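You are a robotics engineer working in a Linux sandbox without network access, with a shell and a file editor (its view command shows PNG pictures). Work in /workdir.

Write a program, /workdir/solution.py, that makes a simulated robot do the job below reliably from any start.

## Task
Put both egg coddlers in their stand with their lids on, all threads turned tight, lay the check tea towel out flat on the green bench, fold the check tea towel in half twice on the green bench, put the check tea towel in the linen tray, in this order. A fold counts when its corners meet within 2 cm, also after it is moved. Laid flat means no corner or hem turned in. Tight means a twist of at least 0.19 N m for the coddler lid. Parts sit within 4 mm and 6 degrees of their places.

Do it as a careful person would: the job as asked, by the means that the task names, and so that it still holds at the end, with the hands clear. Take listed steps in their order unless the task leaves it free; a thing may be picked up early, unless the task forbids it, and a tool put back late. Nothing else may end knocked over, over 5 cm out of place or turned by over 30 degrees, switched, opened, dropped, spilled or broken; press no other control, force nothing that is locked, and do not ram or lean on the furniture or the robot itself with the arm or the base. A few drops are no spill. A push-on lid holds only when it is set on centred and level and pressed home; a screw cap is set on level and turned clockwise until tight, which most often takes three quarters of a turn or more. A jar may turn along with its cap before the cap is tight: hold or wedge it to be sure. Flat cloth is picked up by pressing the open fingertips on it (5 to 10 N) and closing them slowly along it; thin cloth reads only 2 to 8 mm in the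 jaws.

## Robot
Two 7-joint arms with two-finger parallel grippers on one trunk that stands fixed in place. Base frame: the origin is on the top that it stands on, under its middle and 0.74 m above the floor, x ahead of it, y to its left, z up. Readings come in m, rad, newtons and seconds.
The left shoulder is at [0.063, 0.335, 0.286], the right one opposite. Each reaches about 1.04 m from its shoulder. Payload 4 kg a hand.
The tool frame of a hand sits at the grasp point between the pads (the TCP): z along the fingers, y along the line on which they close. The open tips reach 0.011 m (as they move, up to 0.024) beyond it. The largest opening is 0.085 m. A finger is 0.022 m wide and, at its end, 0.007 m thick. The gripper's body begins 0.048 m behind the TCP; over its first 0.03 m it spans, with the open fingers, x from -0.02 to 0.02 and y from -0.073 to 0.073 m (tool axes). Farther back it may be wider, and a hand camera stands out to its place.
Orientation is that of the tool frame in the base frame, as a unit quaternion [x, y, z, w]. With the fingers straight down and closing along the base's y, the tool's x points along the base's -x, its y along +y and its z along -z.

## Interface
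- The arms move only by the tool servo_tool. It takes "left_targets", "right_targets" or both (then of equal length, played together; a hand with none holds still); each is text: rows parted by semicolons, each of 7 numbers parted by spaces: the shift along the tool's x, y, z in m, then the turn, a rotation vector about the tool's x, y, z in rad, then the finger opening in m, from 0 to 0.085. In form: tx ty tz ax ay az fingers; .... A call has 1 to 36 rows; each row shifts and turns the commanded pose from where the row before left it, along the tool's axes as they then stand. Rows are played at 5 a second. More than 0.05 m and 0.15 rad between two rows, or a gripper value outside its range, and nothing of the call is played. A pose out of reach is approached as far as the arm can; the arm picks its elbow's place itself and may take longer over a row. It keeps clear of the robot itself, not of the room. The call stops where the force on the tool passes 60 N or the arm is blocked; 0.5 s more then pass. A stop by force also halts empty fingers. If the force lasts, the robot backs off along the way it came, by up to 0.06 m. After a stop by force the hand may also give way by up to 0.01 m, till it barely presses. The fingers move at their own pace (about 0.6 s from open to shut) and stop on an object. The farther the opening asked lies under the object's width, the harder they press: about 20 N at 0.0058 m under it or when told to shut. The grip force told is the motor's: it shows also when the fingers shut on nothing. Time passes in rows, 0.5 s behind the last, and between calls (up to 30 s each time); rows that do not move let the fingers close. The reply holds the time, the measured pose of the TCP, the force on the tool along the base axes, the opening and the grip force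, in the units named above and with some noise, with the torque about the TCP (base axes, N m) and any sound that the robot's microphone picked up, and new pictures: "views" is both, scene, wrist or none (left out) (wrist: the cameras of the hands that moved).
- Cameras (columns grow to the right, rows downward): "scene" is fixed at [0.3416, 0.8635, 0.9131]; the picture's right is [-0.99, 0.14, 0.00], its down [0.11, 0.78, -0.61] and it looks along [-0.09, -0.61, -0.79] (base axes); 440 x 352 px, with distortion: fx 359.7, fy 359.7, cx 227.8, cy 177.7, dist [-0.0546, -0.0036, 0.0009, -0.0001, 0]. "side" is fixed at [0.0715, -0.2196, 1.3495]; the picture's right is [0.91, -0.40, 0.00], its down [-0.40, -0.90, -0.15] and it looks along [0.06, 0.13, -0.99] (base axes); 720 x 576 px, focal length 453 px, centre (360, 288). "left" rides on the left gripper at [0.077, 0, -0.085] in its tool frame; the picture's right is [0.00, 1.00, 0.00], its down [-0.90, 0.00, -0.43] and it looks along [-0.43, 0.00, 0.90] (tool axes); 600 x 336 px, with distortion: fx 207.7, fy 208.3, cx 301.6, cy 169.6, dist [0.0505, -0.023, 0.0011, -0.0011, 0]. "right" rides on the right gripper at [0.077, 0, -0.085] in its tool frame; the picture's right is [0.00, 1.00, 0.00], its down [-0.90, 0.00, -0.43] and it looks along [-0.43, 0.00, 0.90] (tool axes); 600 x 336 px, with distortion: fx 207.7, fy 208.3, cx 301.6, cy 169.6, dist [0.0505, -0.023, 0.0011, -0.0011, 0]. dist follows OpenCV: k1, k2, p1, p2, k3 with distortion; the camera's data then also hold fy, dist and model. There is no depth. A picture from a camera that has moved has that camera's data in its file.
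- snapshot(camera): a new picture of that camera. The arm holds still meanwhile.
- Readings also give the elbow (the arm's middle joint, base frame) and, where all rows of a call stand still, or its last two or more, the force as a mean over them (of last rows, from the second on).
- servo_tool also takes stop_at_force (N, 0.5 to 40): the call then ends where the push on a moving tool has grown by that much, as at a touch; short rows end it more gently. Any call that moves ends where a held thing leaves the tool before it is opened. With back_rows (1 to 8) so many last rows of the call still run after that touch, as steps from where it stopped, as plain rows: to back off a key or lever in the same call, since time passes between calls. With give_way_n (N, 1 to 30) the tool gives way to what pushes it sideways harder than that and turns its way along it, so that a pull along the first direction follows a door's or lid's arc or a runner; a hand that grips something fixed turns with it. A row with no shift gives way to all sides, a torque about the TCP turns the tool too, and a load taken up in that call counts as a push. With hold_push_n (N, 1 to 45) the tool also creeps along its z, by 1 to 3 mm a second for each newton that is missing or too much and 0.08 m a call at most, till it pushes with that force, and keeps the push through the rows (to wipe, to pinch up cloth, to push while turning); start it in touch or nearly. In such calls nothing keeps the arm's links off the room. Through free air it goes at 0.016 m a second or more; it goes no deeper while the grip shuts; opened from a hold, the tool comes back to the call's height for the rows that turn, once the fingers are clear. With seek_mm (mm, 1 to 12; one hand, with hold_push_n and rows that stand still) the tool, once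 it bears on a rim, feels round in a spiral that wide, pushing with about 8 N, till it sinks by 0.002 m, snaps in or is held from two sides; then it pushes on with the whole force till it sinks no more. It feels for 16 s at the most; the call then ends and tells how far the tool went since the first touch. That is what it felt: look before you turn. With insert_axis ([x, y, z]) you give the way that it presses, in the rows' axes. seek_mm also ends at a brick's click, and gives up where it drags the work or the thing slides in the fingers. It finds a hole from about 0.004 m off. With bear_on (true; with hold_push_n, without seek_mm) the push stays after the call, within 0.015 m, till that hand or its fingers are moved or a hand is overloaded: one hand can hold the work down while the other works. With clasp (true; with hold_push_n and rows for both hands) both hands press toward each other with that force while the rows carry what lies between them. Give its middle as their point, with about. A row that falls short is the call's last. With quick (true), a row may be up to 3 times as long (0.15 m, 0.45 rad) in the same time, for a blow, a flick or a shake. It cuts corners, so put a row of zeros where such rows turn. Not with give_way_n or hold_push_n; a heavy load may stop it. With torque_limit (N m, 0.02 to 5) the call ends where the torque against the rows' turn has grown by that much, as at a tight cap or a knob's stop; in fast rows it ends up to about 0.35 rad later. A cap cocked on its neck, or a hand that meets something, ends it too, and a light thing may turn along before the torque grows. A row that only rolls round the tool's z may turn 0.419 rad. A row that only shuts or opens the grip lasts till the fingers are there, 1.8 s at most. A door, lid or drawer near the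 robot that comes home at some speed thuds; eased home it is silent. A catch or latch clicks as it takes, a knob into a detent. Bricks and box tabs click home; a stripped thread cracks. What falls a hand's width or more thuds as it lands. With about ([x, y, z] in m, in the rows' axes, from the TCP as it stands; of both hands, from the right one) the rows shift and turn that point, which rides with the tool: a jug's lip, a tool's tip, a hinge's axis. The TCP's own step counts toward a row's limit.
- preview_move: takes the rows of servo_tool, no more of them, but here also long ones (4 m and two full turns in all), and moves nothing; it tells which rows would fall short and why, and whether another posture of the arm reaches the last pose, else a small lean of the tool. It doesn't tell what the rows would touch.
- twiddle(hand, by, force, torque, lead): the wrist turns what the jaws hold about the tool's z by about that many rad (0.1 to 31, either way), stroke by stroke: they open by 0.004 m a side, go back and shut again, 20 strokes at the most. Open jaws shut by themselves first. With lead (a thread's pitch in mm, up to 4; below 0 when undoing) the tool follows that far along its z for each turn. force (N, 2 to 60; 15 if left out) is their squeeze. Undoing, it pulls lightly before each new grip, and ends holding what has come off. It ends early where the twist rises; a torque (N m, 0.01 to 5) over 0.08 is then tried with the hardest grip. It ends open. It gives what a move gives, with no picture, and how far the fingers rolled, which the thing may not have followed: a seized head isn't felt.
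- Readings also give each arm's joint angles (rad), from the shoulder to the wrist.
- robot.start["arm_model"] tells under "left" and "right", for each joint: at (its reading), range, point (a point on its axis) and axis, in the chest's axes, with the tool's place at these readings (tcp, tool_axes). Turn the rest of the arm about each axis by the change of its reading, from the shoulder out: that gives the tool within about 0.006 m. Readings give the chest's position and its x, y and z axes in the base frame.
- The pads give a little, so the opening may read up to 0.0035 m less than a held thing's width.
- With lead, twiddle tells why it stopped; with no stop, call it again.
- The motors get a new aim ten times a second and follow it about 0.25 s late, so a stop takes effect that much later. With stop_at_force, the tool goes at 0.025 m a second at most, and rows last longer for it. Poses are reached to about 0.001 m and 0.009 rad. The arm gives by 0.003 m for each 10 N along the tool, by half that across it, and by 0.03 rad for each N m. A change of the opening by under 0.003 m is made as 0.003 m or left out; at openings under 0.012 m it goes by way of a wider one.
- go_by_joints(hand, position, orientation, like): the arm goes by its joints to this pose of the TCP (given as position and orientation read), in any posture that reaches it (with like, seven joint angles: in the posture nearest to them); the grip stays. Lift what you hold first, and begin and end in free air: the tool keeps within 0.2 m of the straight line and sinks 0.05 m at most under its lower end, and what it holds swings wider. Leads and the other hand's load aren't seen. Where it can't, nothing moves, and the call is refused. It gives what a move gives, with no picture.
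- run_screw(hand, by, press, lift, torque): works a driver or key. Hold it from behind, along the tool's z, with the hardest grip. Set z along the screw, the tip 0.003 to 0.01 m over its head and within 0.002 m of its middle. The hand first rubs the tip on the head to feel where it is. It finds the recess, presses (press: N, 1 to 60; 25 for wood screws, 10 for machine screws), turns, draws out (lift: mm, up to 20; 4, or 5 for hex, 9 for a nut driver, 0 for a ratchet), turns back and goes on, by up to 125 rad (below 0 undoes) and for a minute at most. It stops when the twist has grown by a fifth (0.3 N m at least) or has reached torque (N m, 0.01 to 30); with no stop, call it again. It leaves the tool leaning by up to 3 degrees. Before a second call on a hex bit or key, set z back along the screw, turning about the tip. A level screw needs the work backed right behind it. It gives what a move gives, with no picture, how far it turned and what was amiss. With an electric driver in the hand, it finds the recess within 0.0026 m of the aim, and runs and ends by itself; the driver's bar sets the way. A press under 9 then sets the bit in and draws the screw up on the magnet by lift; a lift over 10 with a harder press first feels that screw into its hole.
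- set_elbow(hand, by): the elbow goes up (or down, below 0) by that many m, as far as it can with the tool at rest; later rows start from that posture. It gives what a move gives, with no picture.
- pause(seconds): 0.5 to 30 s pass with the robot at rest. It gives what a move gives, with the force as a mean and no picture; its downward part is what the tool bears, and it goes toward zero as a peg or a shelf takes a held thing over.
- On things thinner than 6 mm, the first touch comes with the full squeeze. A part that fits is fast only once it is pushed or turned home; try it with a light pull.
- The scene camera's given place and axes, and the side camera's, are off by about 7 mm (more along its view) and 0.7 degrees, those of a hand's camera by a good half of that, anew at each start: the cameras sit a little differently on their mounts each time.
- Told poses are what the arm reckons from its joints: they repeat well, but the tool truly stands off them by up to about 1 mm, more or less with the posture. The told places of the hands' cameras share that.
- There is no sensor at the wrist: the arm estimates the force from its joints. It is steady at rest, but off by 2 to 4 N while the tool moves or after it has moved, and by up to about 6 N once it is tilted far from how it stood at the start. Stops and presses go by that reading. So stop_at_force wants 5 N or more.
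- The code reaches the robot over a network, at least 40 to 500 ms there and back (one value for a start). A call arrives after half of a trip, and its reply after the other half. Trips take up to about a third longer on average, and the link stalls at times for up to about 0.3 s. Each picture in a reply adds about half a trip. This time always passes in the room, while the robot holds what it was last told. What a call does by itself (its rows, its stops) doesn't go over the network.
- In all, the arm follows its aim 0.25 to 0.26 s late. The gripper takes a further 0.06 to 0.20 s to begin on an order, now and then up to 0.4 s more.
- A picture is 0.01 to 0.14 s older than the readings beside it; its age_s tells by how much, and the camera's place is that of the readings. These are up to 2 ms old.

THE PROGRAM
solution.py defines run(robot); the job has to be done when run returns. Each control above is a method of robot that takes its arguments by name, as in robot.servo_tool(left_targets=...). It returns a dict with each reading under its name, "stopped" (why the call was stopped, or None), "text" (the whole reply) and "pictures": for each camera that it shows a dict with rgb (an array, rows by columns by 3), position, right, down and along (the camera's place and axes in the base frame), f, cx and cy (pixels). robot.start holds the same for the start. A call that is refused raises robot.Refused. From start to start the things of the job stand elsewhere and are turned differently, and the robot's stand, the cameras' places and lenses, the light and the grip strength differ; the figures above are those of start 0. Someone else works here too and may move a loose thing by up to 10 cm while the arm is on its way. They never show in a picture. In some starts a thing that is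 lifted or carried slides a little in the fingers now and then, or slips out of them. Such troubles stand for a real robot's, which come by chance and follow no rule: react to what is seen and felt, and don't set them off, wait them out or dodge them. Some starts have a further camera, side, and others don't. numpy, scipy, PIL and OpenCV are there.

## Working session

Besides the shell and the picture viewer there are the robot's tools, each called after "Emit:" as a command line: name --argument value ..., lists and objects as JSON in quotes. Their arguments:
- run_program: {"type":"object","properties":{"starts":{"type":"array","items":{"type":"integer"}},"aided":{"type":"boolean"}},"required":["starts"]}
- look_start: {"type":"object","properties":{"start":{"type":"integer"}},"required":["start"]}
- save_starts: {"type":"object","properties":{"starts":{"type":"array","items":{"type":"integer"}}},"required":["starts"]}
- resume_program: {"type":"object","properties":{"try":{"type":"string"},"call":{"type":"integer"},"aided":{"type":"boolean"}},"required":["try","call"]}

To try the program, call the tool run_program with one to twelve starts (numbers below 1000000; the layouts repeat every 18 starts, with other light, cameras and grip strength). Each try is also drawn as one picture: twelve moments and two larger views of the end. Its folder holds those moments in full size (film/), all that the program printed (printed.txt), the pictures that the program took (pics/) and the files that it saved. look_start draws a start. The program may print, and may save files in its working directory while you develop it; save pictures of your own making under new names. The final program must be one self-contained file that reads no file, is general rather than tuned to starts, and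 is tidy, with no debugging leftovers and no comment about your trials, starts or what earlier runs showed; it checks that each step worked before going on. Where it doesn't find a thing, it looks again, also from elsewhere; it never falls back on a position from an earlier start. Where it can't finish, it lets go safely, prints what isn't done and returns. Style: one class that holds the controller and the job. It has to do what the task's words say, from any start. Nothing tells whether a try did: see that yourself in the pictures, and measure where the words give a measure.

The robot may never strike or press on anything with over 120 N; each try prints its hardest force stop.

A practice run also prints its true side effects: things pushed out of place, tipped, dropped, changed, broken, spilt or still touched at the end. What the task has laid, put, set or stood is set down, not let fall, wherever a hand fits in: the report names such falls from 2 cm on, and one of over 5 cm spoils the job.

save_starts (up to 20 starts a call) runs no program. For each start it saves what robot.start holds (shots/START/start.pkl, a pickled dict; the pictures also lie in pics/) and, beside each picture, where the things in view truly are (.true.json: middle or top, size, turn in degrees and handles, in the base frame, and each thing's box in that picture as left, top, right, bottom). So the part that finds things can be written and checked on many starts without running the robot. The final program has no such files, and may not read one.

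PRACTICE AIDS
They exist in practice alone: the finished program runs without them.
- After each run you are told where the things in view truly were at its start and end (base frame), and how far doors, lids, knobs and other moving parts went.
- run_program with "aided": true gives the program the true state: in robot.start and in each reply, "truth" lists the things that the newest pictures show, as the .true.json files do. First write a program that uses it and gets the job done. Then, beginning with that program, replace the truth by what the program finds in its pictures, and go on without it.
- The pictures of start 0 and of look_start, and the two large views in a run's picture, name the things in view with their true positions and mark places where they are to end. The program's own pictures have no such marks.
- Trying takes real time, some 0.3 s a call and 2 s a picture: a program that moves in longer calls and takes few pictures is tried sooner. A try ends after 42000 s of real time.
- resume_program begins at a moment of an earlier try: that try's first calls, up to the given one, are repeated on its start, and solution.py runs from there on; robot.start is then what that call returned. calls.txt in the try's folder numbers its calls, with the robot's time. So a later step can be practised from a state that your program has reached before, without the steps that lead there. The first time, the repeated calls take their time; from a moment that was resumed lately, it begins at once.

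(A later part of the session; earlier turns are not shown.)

```bash
cd /workdir; cat src/00_head.py src/10_motion.py src/20_camera.py
```

```text
"""Close two egg coddlers and stand them in their stand; spread, fold and stow a tea towel.

A pose is the vector (x, y, z, yaw, tilt, roll). The hand camera sits on the side that yaw points to;
a positive tilt swings the fingers from straight down toward that side, a positive roll to its left.
"""
import cv2
import numpy as np
from scipy import ndimage, optimize
from scipy.spatial.transform import Rotation

HANDS = ("left", "right")
OPEN = 0.085
TO_WRIST = 0.31
SHOULDER = 0.286
MAST = ((0.0, 0.0, 0.025, 2.0), (0.0, 0.0, 0.055, 0.12))   # upright cylinders: x, y, radius, top

BENCH_DEPTH = 0.68
FAR = 1500                          # pixels this far out stand for what a camera cannot show
CELL = 0.004                        # grain of the maps of the bench
SURVEY = (((0.32, 0.14, 0.33, -1.57, 0.2), (0.4, 0.3, 0.33, 0, 0.15), (0.3, 0.3, 0.33, 1.57, 0.3),
           (0.24, 0.54, 0.33, 1.57, 0.15)),
          ((0.12, 0.62, 0.25, 1.57, 0), (0.42, 0.5, 0.25, 0, 0.1), (0.42, 0.1, 0.25, 0, 0.1)),
          ((0.3, 0.5, 0.22, 0.8, -0.1), (0.28, 0.12, 0.22, -0.8, -0.1), (0.36, -0.12, 0.3, -1.57, 0.3)))

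WELL, WELL_FLOOR = 0.036, 0.012     # a well's distance from the stand's middle, and its floor
LID_RESTS = 0.0525                  # height of a lid's lower edge while it rests loose on a jar
SEATED = 0.0897                     # the TCP is below this while it presses on a lid that is home
FEEL = 0.003 * np.array([(0, 0), (1, 0), (-1, 0), (0, 1), (0, -1)])   # where to feel for the way past a rim
SWEEP = 5.4                         # turn of one screwing stroke
BULK = {"jar": [(0.027, 0.058)], "lid": [(0.029, 0.013), (0.012, 0.035)],
        "coddler": [(0.029, 0.063), (0.012, 0.085)]}                      # radius and top
GRIPS = {"jar": (0.053, 0.028), "lid": (0.0236, 0.0155), "coddler": (0.0236, 0.065)}   # width, height of tips

LONG, SHORT = 0.432, 0.314          # the towel's sides
FINE = 0.002                        # grain of the map of the towel
TIP = 0.026                         # height of the TCP while the fingertips stand on cloth
BITE = 0.031                        # how far from a hem it is pinched
SKEW, JUT = 0.31, 0.049             # folded once, it lies this much askew, a corner this far over the bench's edge
SLANT = 1.2                         # roll of a hand that takes a jutting corner
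NIP = 0.05                          # opening of that hand
TRAY = np.array([0.1375, 0.1075])   # half of the tray's length and width


def wrap(angle):
    return (angle + np.pi) % (2 * np.pi) - np.pi


def heading(angle):
    return np.stack([np.cos(angle), np.sin(angle)], -1)


def bearing(vector):
    return np.arctan2(vector[..., 1], vector[..., 0])


def norm(vector):
    return np.linalg.norm(vector, axis=-1)


def unit(vector):
    return vector / norm(vector)[..., None]


def tool_axes(pose):
    """The tool's x, y and z as the columns of a matrix, for one pose or an array of them."""
    c, s = np.cos(pose[..., 3]), np.sin(pose[..., 3])
    ct, st = np.cos(pose[..., 4]), np.sin(pose[..., 4])
    x, y, z = (np.stack(axis, -1) for axis in ((ct * c, ct * s, st), (s, -c, 0 * c), (st * c, st * s, -ct)))
    cr, sr = np.cos(pose[..., 5:]), np.sin(pose[..., 5:])
    return np.stack([x, cr * y + sr * z, cr * z - sr * y], -1)


def stance(place, z=0.0, yaw=0.0, tilt=0.0):
    """The pose, or the poses, at these places."""
    place = np.asarray(place, float)
    return np.stack(np.broadcast_arrays(place[..., 0], place[..., 1], z, yaw, tilt, 0), -1)


def leftward(vector):
    return vector[..., ::-1] * [-1, 1]


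def raised(pose, by):
    return pose + stance((0, 0), by)


def at_height(pose, z):
    pose = np.array(pose, float)
    pose[..., 2] = z
    return pose


def blend(start, end, steps):
    """Evenly spaced states after start, up to end, along the last axis but one."""
    share = np.linspace(0, 1, steps + 1)[1:, None]
    return start[..., None, :] + share * (end - start)[..., None, :]


def tip_reach(gap):
    """How far the fingertips stand beyond the TCP at this opening."""
    return np.interp(gap, [0, 0.035, 0.058, OPEN], [0.027, 0.0255, 0.021, 0.012])


def hand_balls(gap):
    """Balls (x, y, z, radius) in the tool frame that cover the hand; the first two are the tips."""
    tip, half = tip_reach(gap), gap / 2
    pairs = [(0, half + 0.002, tip - 0.008, 0.008), (0, half + 0.005, tip - 0.026, 0.012),
             (0, half + 0.012, -0.035, 0.017), (0, max(half + 0.01, 0.04), -0.065, 0.021),
             (0, 0.015, -0.115, 0.04), (0.085, 0.033, -0.097, 0.022)]
    middle = [(0.08, 0, -0.097, 0.022), (0, 0, -0.07, 0.022)]
    middle += [(0, 0, -back, 0.047) for back in (0.16, 0.21, 0.26, TO_WRIST)]
    return np.array([(x, side * y, z, r) for x, y, z, r in pairs for side in (1, -1)] + middle)


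def cylinder_gap(balls, cylinders):
    """Distances between balls (..., 4) and upright cylinders (n, 4), as (..., n)."""
    across = norm(balls[..., None, :2] - cylinders[:, :2]) - cylinders[:, 2]
    above = balls[..., None, 2] - cylinders[:, 3]
    outside = np.hypot(np.maximum(across, 0), np.maximum(above, 0))
    return outside + np.minimum(np.maximum(across, above), 0) - balls[..., None, 3]


def grid(x0, x1, y0, y1, cell):
    """Places on the bench as a picture: rows run along x and columns along y."""
    return np.stack(np.meshgrid(np.arange(x0, x1, cell), np.arange(y0, y1, cell), indexing="ij"), -1)


def sample(image, pixels):
    return cv2.remap(image, pixels, None, cv2.INTER_LINEAR)


def largest(mask, weights=1):
    """The connected part of a mask that holds the most weight."""
    labels, count = ndimage.label(mask)
    sums = ndimage.sum_labels(mask * weights, labels, np.arange(count + 1))
    return (labels == np.argmax(sums)) & mask


def summit(values):
    """Row and column of the highest value, to a fraction, and that value (0 if it lies on the edge)."""
    row, column = np.unravel_index(np.argmax(values), values.shape)
    if not (0 < row < values.shape[0] - 1 and 0 < column < values.shape[1] - 1):
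        return np.array([row, column], float), 0.0
    lines = np.array([values[row - 1:row + 2, column], values[row, column - 1:column + 2]])
    return [row, column] + lines @ (-0.5, 0, 0.5) / (lines @ (-1, 2, -1) + 1e-9), values[row, column]


def body(*rings, core=(0, 0)):
    """Points of a convex body: level rings (radius, height), drawn out round a core of these half sizes."""
    out = heading((np.arange(32) + 0.5) * np.pi / 16)
    return np.vstack([np.c_[radius * out + np.sign(out) * core, np.full(32, z)] for radius, z in rings])


SHAPES = {"jar": body((0.0268, 0.02), (0.0268, 0.046), (0.0244, 0.0562)),
          "lid": body((0.028, 0.011), (0.0095, 0.0335)),
          "coddler": body((0.0268, 0.02), (0.0268, 0.046), (0.028, 0.061), (0.0095, 0.0835)),
          "stand": body((0.0305, 0.001), (0.0305, 0.0105), core=(0.0405, 0.005)),
          "tray": body((0.013, 0.001), (0.013, 0.027), core=(0.126, 0.095))}
LOOKS = {"jar": ("grey", 0.046), "lid": ("grey", 0.011), "coddler": ("grey", 0.058),
         "stand": ("brown", 0.01), "tray": ("tan", 0.025)}   # the layer that shows a thing, height of its outline


class Job:
    """The controller of the two arms, and the job that they do."""

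    def __init__(self, robot):
        self.robot = robot
        self.now = dict(robot.start)
        self.grip = {hand: OPEN for hand in HANDS}
        chest = np.array(self.now["chest position"])
        self.arms = {}
        for hand in HANDS:
            arm = {key: np.array(value, float) for key, value in robot.start["arm_model"][hand].items()}
            arm["point"] += chest
            arm["tcp"] += chest
            arm["axis"] /= norm(arm["axis"])[:, None]
            arm["tool_axes"] = Rotation.from_matrix(arm["tool_axes"].T).as_matrix()
            self.arms[hand] = arm
        self.base = {hand: self.arms[hand]["point"][0, :2] for hand in HANDS}
        self.mount = {hand: np.zeros(6) for hand in HANDS}
        self.bench = {"back": -0.1, "front": 0.7}
        self.things, self.settled, self.cloth, self.overview = [], [], np.zeros((0, 2)), []
        self.taken = self.towel = self.tray_home = self.folds = None
        self.lane, self.lane_clear, self.misses, self.hems_used = 0.0, False, 0, []
        self.chance = np.random.default_rng(0)

    # ------------------------------------------------------------------ readings and rows

    def call(self, control, **arguments):
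        try:
            reply = getattr(self.robot, control)(**arguments)
        except self.robot.Refused as refusal:
            raise RuntimeError(f"the robot refused {control}: {refusal}") from refusal
        self.now.update(reply)
        return reply

    def pose(self, hand):
        axes = Rotation.from_quat(self.now[hand + "_orientation"]).as_matrix()
        return np.r_[self.now[hand + "_position"], bearing(axes[:, 0]), np.arcsin(axes[2, 0]),
                     np.arctan2(-axes[2, 1], -axes[2, 2])]

    def gap(self, hand):
        return self.now[hand + "_finger_gap"]

    def play(self, paths, grips=None, **options):
        """Play one row for each pose of the hands' paths. Returns why it stopped, or None."""
        texts = {}
        for hand, path in paths.items():
            places = np.vstack([self.now[hand + "_position"], path[:, :3]])
            turns = Rotation.concatenate([Rotation.from_quat(self.now[hand + "_orientation"]),
                                          Rotation.from_matrix(tool_axes(path))])
            back = turns[:-1].inv()
            openings = np.broadcast_to((grips or {}).get(hand, self.grip[hand]), len(path))
            rows = np.c_[back.apply(np.diff(places, axis=0)), (back * turns[1:]).as_rotvec(), openings]
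            texts[hand] = [" ".join(f"{value:.5f}" for value in row) for row in rows]
            self.grip[hand] = float(openings[-1])
        for first in range(0, len(path), 36):
            targets = {hand + "_targets": "; ".join(rows[first:first + 36]) for hand, rows in texts.items()}
            stopped = self.call("servo_tool", **targets, **options)["stopped"]
            if stopped:
                return stopped
        return None

    def roll(self, hand, turns, grips, **options):
        """Rows that stay in place and only roll about the fingers or work them."""
        turns, grips = np.broadcast_arrays(turns, grips)
        self.grip[hand] = float(grips[-1])
        rows = "; ".join(f"0 0 0 0 0 {turn:.4f} {grip:.4f}" for turn, grip in zip(turns, grips))
        return self.call("servo_tool", **{hand + "_targets": rows}, **options)["stopped"]

    def fingers(self, hand, opening):
        self.roll(hand, [0], opening)
        return self.gap(hand)

    def paced(self, corners, step=0.042, ease=False):
        """Rows along the lines through the hands' corners, all hands keeping time."""
        lines = {}
        for hand, way in corners.items():
            lines[hand] = np.vstack([self.pose(hand), way])
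            lines[hand][0, 3] = lines[hand][1, 3] - wrap(lines[hand][1, 3] - lines[hand][0, 3])
        moves = np.stack([np.diff(line, axis=0) for line in lines.values()])
        effort = np.maximum(norm(moves[..., :3]) / step, norm(moves[..., 3:]) / 0.135).max(0)
        clock = np.r_[0, np.cumsum(effort + 1e-6)]
        share = np.linspace(0, 1, int(clock[-1] * (1.5 if ease else 1)) + 2)[1:]
        ticks = clock[-1] * (share ** 2 * (3 - 2 * share) if ease else share)
        return {hand: np.stack([np.interp(ticks, clock, column) for column in line.T], -1)
                for hand, line in lines.items()}

    def move(self, hand, way, grip=None, step=0.042, **options):
        """Go in straight lines through one pose or several. Returns why it stopped, or None."""
        return self.play(self.paced({hand: way}, step), None if grip is None else {hand: grip}, **options)

    def arrives(self, hand, way, **options):
        """Move through free air. False if the hand is stopped or falls short."""
        stopped = self.move(hand, way, **options)
        return not stopped and norm(self.pose(hand)[:3] - np.atleast_2d(way)[-1, :3]) < 0.012

    def go(self, hand, way, **options):
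        if not self.arrives(hand, way, **options):
            raise RuntimeError(f"the {hand} hand did not arrive")

    # ------------------------------------------------------------------ planning

    def chain(self, hand, angles):
        """Joint points, joint axes, TCP and tool axes for a batch of joint angles."""
        arm = self.arms[hand]
        turn, shift = np.tile(np.eye(3), (len(angles), 1, 1)), np.zeros((len(angles), 3))
        points, axes = [], []
        for point, axis, angle in zip(arm["point"], arm["axis"], (angles - arm["at"]).T):
            points.append(turn @ point + shift)
            axes.append(turn @ axis)
            turn = turn @ Rotation.from_rotvec(angle[:, None] * axis).as_matrix()
            shift = points[-1] - turn @ point
        return np.stack(points, 1), np.stack(axes, 1), turn @ arm["tcp"] + shift, turn @ arm["tool_axes"]

    def arm_balls(self, hand, angles, gap):
        """Balls that cover the hand, then the forearm, then the upper arm, in the base frame."""
        points, _, tcp, axes = self.chain(hand, angles)
        local = hand_balls(gap)
        centres = np.concatenate([tcp[:, None] + local[:, :3] @ axes.transpose(0, 2, 1),
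                                  blend(points[:, 5], points[:, 3], 4), blend(points[:, 3], points[:, 1], 5)], 1)
        radii = np.r_[local[:, 3], [0.05] * 9]
        return np.concatenate([centres, np.broadcast_to(radii[:, None], centres.shape[:2] + (1,))], -1)

    def follow(self, hand, paths, angles=None):
        """Joint angles along a batch of paths, as the servo would find them, and what they miss by."""
        angles = np.broadcast_to(self.now[hand + "_joint angles"] if angles is None else angles, (len(paths), 7))
        course, misses, limits = [], [], self.arms[hand]["range"]
        for poses in paths.transpose(1, 0, 2):
            for _ in range(3):
                points, axes, tcp, turned = self.chain(hand, angles)
                twist = Rotation.from_matrix(tool_axes(poses) @ turned.transpose(0, 2, 1)).as_rotvec()
                error = np.c_[poses[:, :3] - tcp, twist]
                slopes = np.concatenate([np.cross(axes, tcp[:, None] - points), axes], -1)
                square = slopes.transpose(0, 2, 1) @ slopes + 1e-4 * np.eye(6)
                ease = np.clip(angles, limits[:, 0] + 0.25, limits[:, 1] - 0.25) - angles
                rest = error[..., None] - slopes.transpose(0, 2, 1) @ ease[..., None]
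                angles = angles + np.clip(ease + (slopes @ np.linalg.solve(square, rest))[..., 0], -0.4, 0.4)
            course.append(angles)
            misses.append(norm(error[:, :3]))
        return np.stack(course, 1), np.stack(misses, 1)

    def slack(self, hand, paths, gap=None, skip=(), angles=None, beside=None):
        """For each path, the least room (m) that it leaves to joint limits, the robot and the things.
< truncated lines 305-498 >
...1, 0.56, -0.4, 0.6, cell)
        views = [self.from_above(picture, places, 0.012, "light", "warm", "pale") for picture in pictures]
        whole = [cv2.erode(np.uint8(view[0]), np.ones((2 * half + 7,) * 2)) for view in views]
        views = [np.dstack(view[1:]) for view in views]
        on_bench, tracks = self.inside_bench(places) > 0.02, []
        for first, view in enumerate(views):
            matt = cv2.dilate(np.uint8((view[..., 1] > 0.12) & (view[..., 2] > 0.17) & on_bench), np.ones((9, 9)))
            marks = cv2.goodFeaturesToTrack(view[..., 0].copy(), 60, 0.02, 7, mask=whole[first] & matt, blockSize=5)
            for column, row in np.int32([] if marks is None else marks[:, 0]):
                patch = view[row - half:row + half + 1, column - half:column + half + 1]
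                track = np.full((len(views), 2), np.nan)
                for index, other in enumerate(views):
                    reach = half + play
                    if min(row, column) < reach or not whole[index][row, column]:
                        continue
                    window = other[row - reach:row + reach + 1, column - reach:column + reach + 1]
                    match = cv2.matchTemplate(window, patch, cv2.TM_CCOEFF_NORMED)
                    spot, score = summit(match)
                    if score > 0.8:
                        place = np.r_[places[row, column] + (spot - play) * cell, 0.012]
                        track[index] = self.project(pictures[index], place)
                if np.isfinite(track[:, 0]).sum() > 1:
                    tracks.append(track)
        if len(tracks) < 20:
            return False
        found = np.isfinite(tracks)[..., :1]
        tracks = np.where(found, tracks, 100.0)
        spread = np.repeat([0.003, 0.005], 3)

        def misfit(mount):
            self.mount[hand] = mount * spread
            origins, rays = zip(*(self.rays(picture, tracks[:, index]) for index, picture in enumerate(pictures)))
            origins, rays = np.array(origins), np.stack(rays, 1)
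            across = (np.eye(3) - rays[..., None] * rays[..., None, :]) * found[..., None]
            points = np.linalg.solve(across.sum(1), (across @ origins[..., None]).sum(1))[:, None, :, 0]
            misses = (across @ (points - origins)[..., None])[..., 0] / norm(points - origins)[..., None]
            misses = misses[found[..., 0]].ravel() / 0.002
            return np.r_[np.sign(misses) * np.sqrt(np.log1p(misses ** 2)), 2 * mount]

        self.mount[hand] = optimize.least_squares(misfit, np.zeros(6)).x * spread
        return True

    @staticmethod
    def points(thing):
        return Rotation.from_rotvec([0, 0, thing["yaw"]]).apply(SHAPES[thing["kind"]]) + [*thing["at"], thing["z"]]

    def contrast(self, picture, thing, state, offset):
        """How sharply the picture changes from thing to bench at each seen point of its outline."""
        pixels = self.project(picture, self.points(dict(thing, at=state[:2], yaw=state[2])))
        if abs(pixels).max() == FAR:
            return np.zeros(0)
        hull = cv2.convexHull(pixels)[:, 0]
        hull = np.vstack([hull, hull[:1]])
        along = np.r_[0, np.cumsum(norm(np.diff(hull, axis=0)))]
        rim = np.stack([np.interp(np.arange(72) / 72 * along[-1], along, line) for line in hull.T], -1)
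        out = (np.roll(rim, -1, 0) - np.roll(rim, 1, 0))[:, ::-1] * [1, -1]
        sides = np.float32(rim + np.array([-offset, offset])[:, None, None] * out / (norm(out)[:, None] + 1e-9))
        inside, outside = sample(picture[LOOKS[thing["kind"]][0]], sides)
        return (inside - outside)[sample(picture["seen"], sides).min(0) > 0.99]

    def fit(self, thing, pictures):
        """Move a thing's outline to where it fits the pictures best. Returns how well it does, up to 1."""
        free = 3 if thing["kind"] in ("stand", "tray") else 2
        state = np.r_[thing["at"], thing["yaw"]]
        scale = np.array([1, 1, 12])[:free]

        def edges(values, offset):
            return np.concatenate([self.contrast(picture, thing, np.r_[values, state[free:]], offset)
                                   for picture in pictures])

        if thing["kind"] == "tray":
            shifts = np.pad(grid(-0.03, 0.031, -0.03, 0.031, 0.006).reshape(-1, 2), ((0, 0), (0, 1)))
            state = max(state + shifts, key=lambda values: np.sum(edges(values, 4)))
        for offset, step in ((4, 0.006), (1.6, 0.002)):
            simplex = state[:free] + np.vstack([np.zeros(free), step * np.diag(scale)])
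            state[:free] = optimize.minimize(lambda values: -np.sum(edges(values, offset)), state[:free],
                                             method="Nelder-Mead",
                                             options=dict(initial_simplex=simplex, xatol=1e-4, fatol=1)).x
        thing.update(at=state[:2].copy(), yaw=state[2])
        found = edges(state[:free], 2.5)
        return found.sum() / max(len(found), 50)

    # ------------------------------------------------------------------ finding things

    def mosaic(self, pictures, places, z, layer):
        """The mean of a layer over the pictures that show each place, and how many do."""
        seen, values = np.array([self.from_above(picture, places, z, layer) for picture in pictures]).swapaxes(0, 1)
        return (seen * values).sum(0) / np.maximum(seen.sum(0), 1), seen.sum(0)

    def measure_bench(self, pictures):
        places = grid(0.26, 0.7, -0.8, 0.9, CELL)
        pale, count = self.mosaic(pictures, places, 0, "pale")
        bare = (np.hypot(pale, self.mosaic(pictures, places, 0, "warm")[0]) < 0.11) & (count > 0)
        bare = ndimage.binary_opening(bare, np.ones((9, 9)))
        front, ys = places[bare.sum(1) > 60, 0, 0].max() - 0.007, places[0, bare.any(0), 1]
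        self.bench = {"back": front - BENCH_DEPTH, "front": front, "right": ys.min() + 0.008, "left": ys.max() - 0.008}

    def inside_bench(self, places):
        """How far these places lie inside the bench's edges."""
        x, y = places[..., 0], places[..., 1]
        return np.min([x - self.bench["back"], self.bench["front"] - x,
                       y - self.bench["right"], self.bench["left"] - y], axis=0)

    def search(self, kind, pictures, most):
        """Up to this many things of a kind that the pictures may show, each with its score."""
        places = grid(-0.3, 0.7, -0.8, 0.9, CELL)
        layer, z = LOOKS[kind]
        evidence, count = self.mosaic(pictures, places, z, layer)
        known = np.float32((self.inside_bench(places) > 0.005) & (count > 0))
        evidence = np.float32(evidence * known)
        yaws = np.arange(0, np.pi, np.pi / 24) if kind in ("stand", "tray") else [0.0]
        half = int(norm(SHAPES[kind][:, :2]).max() / CELL) + 6
        responses = []
        for yaw in yaws:
            inside = np.zeros((2 * half + 1,) * 2, np.uint8)
            outline = self.points(dict(kind=kind, at=(0, 0), z=0, yaw=yaw))[:, 1::-1] / CELL + half
            cv2.fillConvexPoly(inside, cv2.convexHull(np.int32(outline.round())), 1)
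            ring = cv2.dilate(inside, np.ones((9, 9))) - cv2.dilate(inside, np.ones((3, 3)))
            if kind == "tray":      # only its wall shows for sure
                inside -= cv2.erode(inside, np.ones((9, 9)))
            within, around = (cv2.filter2D(evidence, -1, part / part.sum())
                              / np.maximum(cv2.filter2D(known, -1, part / part.sum()), least)
                              for part, least in ((inside, 0.65), (ring, 0.4)))
            responses.append(within - around)
        response, best_yaw = np.max(responses, axis=0), np.argmax(responses, axis=0)
        found = []
        while len(found) < most and response.max() > 0.12:
            index = np.unravel_index(np.argmax(response), response.shape)
            response[norm(places - places[index]) < 0.04] = 0
            thing = dict(kind=kind, at=places[index], z=0.0, yaw=yaws[best_yaw[index]])
            if kind in ("jar", "coddler") and any(norm(thing["at"] - well) < 0.02 for well in self.wells()):
                thing["z"] = WELL_FLOOR
            self.fit(thing, pictures)
            thing["score"] = self.likeness(thing, pictures)
            found.append(thing)
        return found

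    def likeness(self, thing, pictures):
        """High where the outline shows nearly all round. A dark middle is a jar's mouth, and no lid."""
        state = np.r_[thing["at"], thing["yaw"]]
        edges = np.concatenate([self.contrast(picture, thing, state, 2.5) for picture in pictures])
        if len(edges) < 20:
            return 0.0
        score = (edges.mean() + np.percentile(edges, 25)) / 2 * min(1, len(edges) / 72)
        if thing["kind"] in ("lid", "coddler"):
            top = body((0.012, BULK[thing["kind"]][0][1]), (0.055, 0)).reshape(2, -1, 3) + [*thing["at"], thing["z"]]
            shades = []
            for picture in pictures:
                pixels = self.project(picture, top)
                if sample(picture["seen"], pixels).mean() > 0.85:
                    shades.append(np.diff(np.median(sample(picture["light"], pixels), axis=1))[0])
            score -= 0.5 * max(0, np.mean(shades or [0]) - 0.3)
        return score

    def cloth_map(self, pictures, places):
        """Where the towel lies: the largest pale patch with red marks on it."""
        pale, warm = (self.mosaic(pictures, places, 0.008, layer)[0] for layer in ("pale", "warm"))
        patches = ndimage.binary_opening((pale > 0.08) & (warm < pale + 0.12) & (self.inside_bench(places) > 0.005),
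                                         iterations=round(0.012 / (places[1, 0, 0] - places[0, 0, 0])))
        return ndimage.binary_fill_holes(largest(patches, (pale > 0.15) & (warm > 0.08)))

    def sort_out(self, pictures):
        """Tell from the pictures where the stand, the tray, the towel and the coddlers' parts are."""
        places = grid(-0.3, 0.7, -0.8, 0.9, CELL)
        cloth = self.cloth_map(pictures, places)
        self.cloth = places[::2, ::2][cloth[::2, ::2]]
        self.things = self.settled + [thing for kind in ("tray", "stand")[:1 if self.settled else 2]
                                      for thing in self.search(kind, pictures, 1) if thing["score"] > 0.15]
        guesses = [thing for kind in ("jar", "lid", "coddler") for thing in self.search(kind, pictures, 7)]
        small = []
        for thing in sorted(guesses, key=lambda thing: -thing["score"]):
            if thing["score"] > 0.18 and all(norm(thing["at"] - one["at"]) > 0.045 for one in small + self.settled[1:]):
                small.append(thing)
        self.things += [thing for thing in small if thing["kind"] != "lid"][:2 - len(self.find("coddler"))]
        self.things += [thing for thing in small if thing["kind"] == "lid"][:len(self.find("jar"))]

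    def find(self, kind):
        return [thing for thing in self.things if thing["kind"] == kind]

    def wells(self):
        return [stand["at"] + side * WELL * heading(stand["yaw"]) for stand in self.find("stand") for side in (-1, 1)]

    def all_found(self):
        closed = len(self.find("coddler"))
        return ([len(self.find(kind)) for kind in ("stand", "tray", "jar", "lid")] == [1, 1, 2 - closed, 2 - closed]
                and len(self.cloth) > 0)

    def view_from(self, hand, poses):
        """Pictures from those of the poses that the hand can get to."""
        pictures = []
        for pose in poses:
            if self.travel(hand, np.r_[pose, 0], needed=False):
                pictures.append(self.look(hand))
        return pictures

    def get_ready(self):
        """Bring both arms into their working posture, and calibrate their cameras on the towel."""
        self.overview = []
        for hand in reversed(HANDS):
            self.unwind(hand, self.rest(hand))
            self.overview.append(self.look(hand))
        self.measure_bench(self.overview)
        places = grid(-0.3, 0.7, -0.8, 0.9, CELL)
        cloth = self.cloth_map(self.overview, places)
        middle = places[cloth].mean(0) if cloth.any() else np.array([0.3, 0.0])
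        for hand, first in zip(reversed(HANDS), self.overview):
            outward = bearing(middle - self.base[hand])
            pictures = [first]
            for height in (0.2, 0.25):
                for turn, tilt, aside in ((-1.5, 0.45, 0.03), (0, -0.1, -0.02), (1.5, 0.45, 0.03), (0, 0.7, 0.12)):
                    if self.travel(hand, self.viewpoints(middle, height, outward + turn, tilt, aside), needed=False):
                        pictures.append(self.look(hand))
                if self.calibrate(pictures):
                    break
            if hand == "right":
                self.park(hand)

    @staticmethod
    def viewpoints(place, height, yaw, tilt, short):
        """Poses of about this yaw, best first, whose TCP stays this far short of being above the place."""
        yaws = yaw + np.array([0, 0.3, -0.3, 0.6, -0.6])
        return stance(place - short * heading(yaws), height, yaws, tilt)

    def survey(self):
        """Find everything on the bench, from more and more sides till nothing is missing."""
        self.park("right")
        pictures = [self.look("right")]
        for poses in SURVEY:
            pictures += self.view_from("left", poses)
            self.measure_bench(pictures + self.overview)
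            self.sort_out(pictures)
            if self.all_found():
                return
        raise RuntimeError("some of the things cannot be found")

    def hide(self, picture, things):
        """Count the parts of a picture that show the floor, or these things, as unseen."""
        height, width = picture["seen"].shape
        origin, rays = self.rays(picture, grid(1.5, height, 1.5, width, 4)[..., ::-1])
        inside = self.inside_bench(origin + origin[2] * rays / np.maximum(-rays[..., 2:], 0.01))
        picture["seen"] *= cv2.resize(inside, (width, height)) > -0.006
        hidden = np.zeros((height, width), np.uint8)
        for thing in things:
            hull = cv2.convexHull(self.project(picture, self.points(thing)))
            if abs(hull).max() < FAR:
                cv2.fillConvexPoly(hidden, np.int32(hull), 1)
        picture["seen"] *= 1 - cv2.dilate(hidden, np.ones((7, 7)))

    def locate(self, thing, picture, held=None):
        """Sharpen a thing's place from a close picture. It has to be where it was thought to be."""
        self.hide(picture, [other for other in self.things + [held] if other and other["kind"] in BULK
                            and norm(other["at"] - thing["at"]) > 0.02 and not (self.taken and other is self.taken[0])])
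        seen = dict(thing)
        if self.fit(seen, [picture]) < 0.15 or norm(seen["at"] - thing["at"]) > 0.015:
            self.settled = [] if thing["kind"] == "stand" else self.settled
            raise RuntimeError(f"the {thing['kind']} is not where it was")
        thing.update(seen)
```

```bash
cd /workdir; sed -n 140,263p src/10_motion.py; sed -n 1,75p src/20_camera.py
```

```text
    def slack(self, hand, paths, gap=None, skip=(), angles=None, beside=None):
        """For each path, the least room (m) that it leaves to joint limits, the robot and the things.

        beside holds the joint angles of the other arm along the paths, if that moves too.
        """
        course, misses = self.follow(hand, paths, angles)
        limits = self.arms[hand]["range"]
        rooms = [0.12 * np.minimum(course - limits[:, 0], limits[:, 1] - course).min(-1),
                 0.12 * (course[..., 3] - 0.35), 0.05 - 10 * misses]
        balls = self.arm_balls(hand, course.reshape(-1, 7), self.grip[hand] if gap is None else gap)
        balls = balls.reshape(course.shape[:2] + (-1, 4))
        other = HANDS[hand == "left"]
        fixed = np.array(MAST + ((*self.base[other], 0.05, 0.35),))
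        rooms.append(cylinder_gap(balls, fixed).min((-1, -2)) - 0.012)
        rooms.append(cylinder_gap(balls[:, :, :-7], np.array([(*self.base[hand], 0.05, 0.35)])).min((-1, -2)) - 0.012)
        rooms.append((balls[..., 0] - balls[..., 3]).min(-1) - self.bench["back"] - 0.01)
        aloft = np.maximum(balls[..., 2] + 0.01, balls[..., 0] - self.bench["front"]) - balls[..., 3]
        rooms.append(aloft[..., 2:].min(-1))
        things = [cylinder for thing in self.things if not any(thing is one for one in skip)
                  for cylinder in self.cylinders(thing)]
        if things:
            rooms.append(2 * cylinder_gap(balls, np.array(things)).min((-1, -2)))
        if beside is None:
            theirs = self.arm_balls(other, np.array([self.now[other + "_joint angles"]]), self.grip[other])[0]
        else:
            theirs = self.arm_balls(other, beside.reshape(-1, 7), gap).reshape(course.shape[:2] + (1, -1, 4))
        apart = norm(balls[..., None, :3] - theirs[..., :3]) - balls[..., None, 3] - theirs[..., 3]
        rooms = np.array(rooms + [apart.min((-1, -2)) - 0.012])
        if angles is None:      # a tight spot that the arm is in already must not keep it from leaving
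            rooms -= np.minimum(rooms[..., :1] - 0.01, 0) * np.linspace(1, 0, rooms.shape[-1])
        return np.min(rooms, axis=(0, 2))

    def twist(self, hand, poses):
        """How far the hand is turned in these poses from the way that its arm points."""
        return wrap(poses[..., 3] - bearing(poses[..., :2] - self.base[hand]))

    def routes(self, hand, start, goals, over, varied=False):
        """Paths from start to the goals: up to the height over, round the arm's base, and down.

        Varied ones, but for the first, swerve to the arm's own side and time their parts by chance.
        """
        start, goals = np.broadcast_arrays(start, goals)
        ends = []
        for pose in (start, goals):
            away = pose[..., :2] - self.base[hand]
            ends.append(np.stack([norm(away), bearing(away), np.maximum(pose[..., 2], over),
                                  self.twist(hand, pose), pose[..., 4], pose[..., 5]], -1))
        share, swerve = np.linspace(0, 1, 17)[:, None], 0
        if varied:
            amount = np.linspace(0, 1, len(goals))[:, None, None] ** 0.5
            late, early = 0.4 * amount * self.chance.random((2, len(goals), 1, 6))
            swerve = amount * self.chance.random(late.shape) * np.sin(np.pi * share)
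            swerve *= (0.08, np.sign(self.base[hand][1]), 0.1, 0, 0, 0)
            share = np.clip((share - late) / (1 - late - early), 0, 1)
        polar = ends[0][..., None, :] + share * (ends[1] - ends[0])[..., None, :] + swerve
        arc = np.concatenate([self.base[hand] + polar[..., :1] * heading(polar[..., 1]), polar[..., 2:]], -1)
        arc[..., 3] += polar[..., 1]
        first, last = arc[..., 0, :], arc[..., -1, :]
        return np.concatenate([blend(at_height(first, start[..., 2]), first, 3), arc[..., 1:, :],
                               blend(last, at_height(last, goals[..., 2]), 5)], -2)

    def pick_route(self, hand, goals, over, gap=None, skip=(), merit=0.0):
        """The best of the routes to several goals that would all do, or None if none is free."""
        start = self.pose(hand)
        paths = self.routes(hand, start, goals, over)
        room = self.slack(hand, paths, gap, skip)
        turning = norm(paths[:, -1, 3:] - paths[:, 0, 3:])
        best = np.argmax(np.minimum(room, 0.03) + np.where(room > 0, merit - 0.002 * turning, -1))
        return paths[best] if room[best] > 0 else None

    def elbow_up(self, hand, pose):
        """Joint angles that reach a pose with the elbow up."""
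        azimuth, sense = bearing(pose[:2] - self.base[hand]), np.sign(self.arms[hand]["axis"][0, 2])
        seed = [sense * azimuth, 0.4, 0, 1.8, 0, 1.0, sense * wrap(pose[3] - azimuth)]
        return self.follow(hand, np.tile(pose, (1, 4, 1)), np.array(seed))[0][0, -1]

    def rest(self, hand):
        return stance(self.base[hand] + [0.32, 0], 0.33, 0, 0.15)

    def unwind(self, hand, pose):
        """Go by the joints to a pose in free air, into the posture with the elbow up."""
        self.call("go_by_joints", hand=hand, position=pose[:3].tolist(), like=self.elbow_up(hand, pose).tolist(),
                  orientation=Rotation.from_matrix(tool_axes(pose)).as_quat().tolist())

    def lift_elbow(self, hand, slump=0.01):
        """Bring an elbow that has swung sideways, and so sunk by more than slump, back up."""
        points = self.chain(hand, np.array([self.now[hand + "_joint angles"]]))[0][0]
        line = (points[5] - points[1]) / norm(points[5] - points[1])
        out = points[3] - points[1] - line * (line @ (points[3] - points[1]))
        missing = norm(out) * norm(line[:2]) - out[2]
        if missing > slump:
            self.call("set_elbow", hand=hand, by=float(missing) + 0.005)

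    def planned(self, hand, plan):
        """The path that plan() gives from here or, failing that, from a fresh posture."""
        self.lift_elbow(hand, 0.07)
        path = plan()
        if path is None:
            here = self.pose(hand)
            away = here[:2] - self.base[hand]
            fresh = stance(self.base[hand] + away * max(1, 0.32 / norm(away)), max(here[2], 0.22), bearing(away))
            self.move(hand, self.routes(hand, here, fresh, 0.22))
            self.unwind(hand, fresh)
            path = plan()
        return path

    def travel(self, hand, goals, grip=None, over=0.2, needed=True):
        """Take the empty hand through the air to one of these poses, the earlier ones preferred."""
        goals = np.atleast_2d(goals)
        if norm(self.pose(hand)[:3] - goals[0, :3]) < 0.005 and abs(wrap(self.pose(hand)[3] - goals[0, 3])) < 0.05:
            return True
        merit = -0.003 * np.arange(len(goals))
        path = self.planned(hand, lambda: self.pick_route(hand, goals, over, grip, merit=merit))
        there = path is not None and self.arrives(hand, path, grip=grip)
        if needed and not there:
            raise RuntimeError(f"the {hand} hand finds no free way")
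        return there

    def park(self, hand):
        side = np.sign(self.base[hand][1])
        self.travel(hand, self.rest(hand) + stance((0, side * 0.05)), grip=OPEN)
        self.lift_elbow(hand)

    # ------------------------------------------------------------------ cameras

    def look(self, hand):
        """A new picture from this hand's camera."""
        picture = dict(self.call("snapshot", camera=hand)["pictures"][hand])
        picture.update(hand=hand, gaps={side: self.gap(side) for side in HANDS},
                       angles={side: np.array([self.now[side + "_joint angles"]]) for side in HANDS})
        return self.develop(picture)

    def develop(self, picture):
        """Add to a picture where the robot does not hide the view, and its colours against the bench's."""
        rgb = picture["rgb"].astype(np.float32)
        height, width = rgb.shape[:2]
        origin, rays = self.rays(picture, grid(1.5, height, 1.5, width, 4)[..., ::-1])
        balls = [self.arm_balls(side, picture["angles"][side], picture["gaps"][side])[0] for side in HANDS]
        for x, y, radius, top in MAST + tuple((*self.base[side], 0.05, 0.3) for side in HANDS):
            balls.append([(x, y, z, radius + 0.006) for z in np.arange(0.02, min(top, 0.6), radius * 0.8)])
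        balls = np.vstack(balls)
        offsets = balls[:, :3] - origin
        reach = norm(offsets) ** 2 - (balls[:, 3] + 0.003) ** 2
        hidden = (rays @ offsets[reach > 0.001].T > np.sqrt(reach[reach > 0.001])).any(-1)
        hidden = np.uint8(cv2.resize(np.float32(hidden), (width, height)) > 0.2)
        dark = np.uint8(cv2.blur(rgb.max(-1), (3, 3)) < 0.45 * np.percentile(rgb[..., 1], 75))
        hidden = cv2.dilate(hidden | dark & cv2.dilate(hidden, np.ones((41, 41))), np.ones((5, 5))) > 0
        level = np.log(cv2.GaussianBlur(rgb, (0, 0), 0.6) + 8)
        tint = level[..., ::2] - level[..., 1:2]
        clear = tint[~hidden][::5]
        green = np.median(clear[clear @ (0.6, 0.4) < np.percentile(clear @ (0.6, 0.4), 12)], axis=0)
        for _ in range(3):
            green = np.median(clear[norm(clear - green) < 0.09], axis=0)
        tint -= green
        pale, warm = tint @ np.float32([0.6, 0.8]), tint @ np.float32([0.8, -0.6])
        picture.update(seen=np.float32(~hidden), light=level[..., 1], pale=pale, warm=warm,
                       grey=np.clip(pale / 0.2, 0, 1) * np.clip((0.4 - warm) / 0.2, 0, 1),
                       brown=np.clip(warm / 0.7, 0, 1), tan=np.clip((warm - 0.5 * pale) / 0.3, 0, 1))
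        return picture

    def camera(self, picture):
        """The camera's place and axes, with the error of its mount taken out."""
        axes = np.array([picture["right"], picture["down"], picture["along"]]).T
        mount = self.mount[picture["hand"]]
        return picture["position"] + axes @ mount[:3], axes @ Rotation.from_rotvec(mount[3:]).as_matrix()

    def project(self, picture, points):
        """Pixels of points in the base frame; far outside the picture for what it cannot show."""
        origin, axes = self.camera(picture)
        local = (points - origin) @ axes
        x, y = np.moveaxis(local[..., :2] / np.maximum(local[..., 2:], 1e-3), -1, 0)
        k1, k2, p1, p2, k3 = picture.get("dist", [0] * 5)
        r2 = np.minimum(x * x + y * y, 2.8)
        bulge = 1 + r2 * (k1 + r2 * (k2 + r2 * k3))
        u = picture["cx"] + picture["f"] * (x * bulge + 2 * p1 * x * y + p2 * (r2 + 2 * x * x))
        v = picture["cy"] + picture.get("fy", picture["f"]) * (y * bulge + p1 * (r2 + 2 * y * y) + 2 * p2 * x * y)
        return np.clip(np.stack([u, v], -1), -FAR, FAR).astype(np.float32)

    def rays(self, picture, pixels):
        """The camera's place, and the unit directions in which these pixels look."""
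        lens = np.array([[picture["f"], 0, picture["cx"]], [0, picture.get("fy", picture["f"]), picture["cy"]],
                         [0, 0, 1]])
        flat = cv2.undistortPoints(np.float64(pixels).reshape(-1, 1, 2), lens, np.float64(picture.get("dist", [0] * 5)))
        origin, axes = self.camera(picture)
        rays = np.c_[flat[:, 0], np.ones(len(flat))] @ axes.T
        return origin, (rays / norm(rays)[:, None]).reshape(pixels.shape[:-1] + (3,))

    def from_above(self, picture, places, z, *layers):
        """Whether each of a grid of places at height z is in view, and the named layers there."""
        pixels = self.project(picture, np.dstack([places, np.full(places.shape[:2], z)]))
        return [sample(picture["seen"], pixels) > 0.99] + [sample(picture[layer], pixels) for layer in layers]

    def calibrate(self, pictures):
        """Find the error of a hand camera's mount from marks that several pictures show. False if they are few."""
        hand, cell, half, play = pictures[0]["hand"], 0.0015, 9, 12
        places = grid(0.1, 0.56, -0.4, 0.6, cell)
        views = [self.from_above(picture, places, 0.012, "light", "warm", "pale") for picture in pictures]
        whole = [cv2.erode(np.uint8(view[0]), np.ones((2 * half + 7,) * 2)) for view in views]
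```

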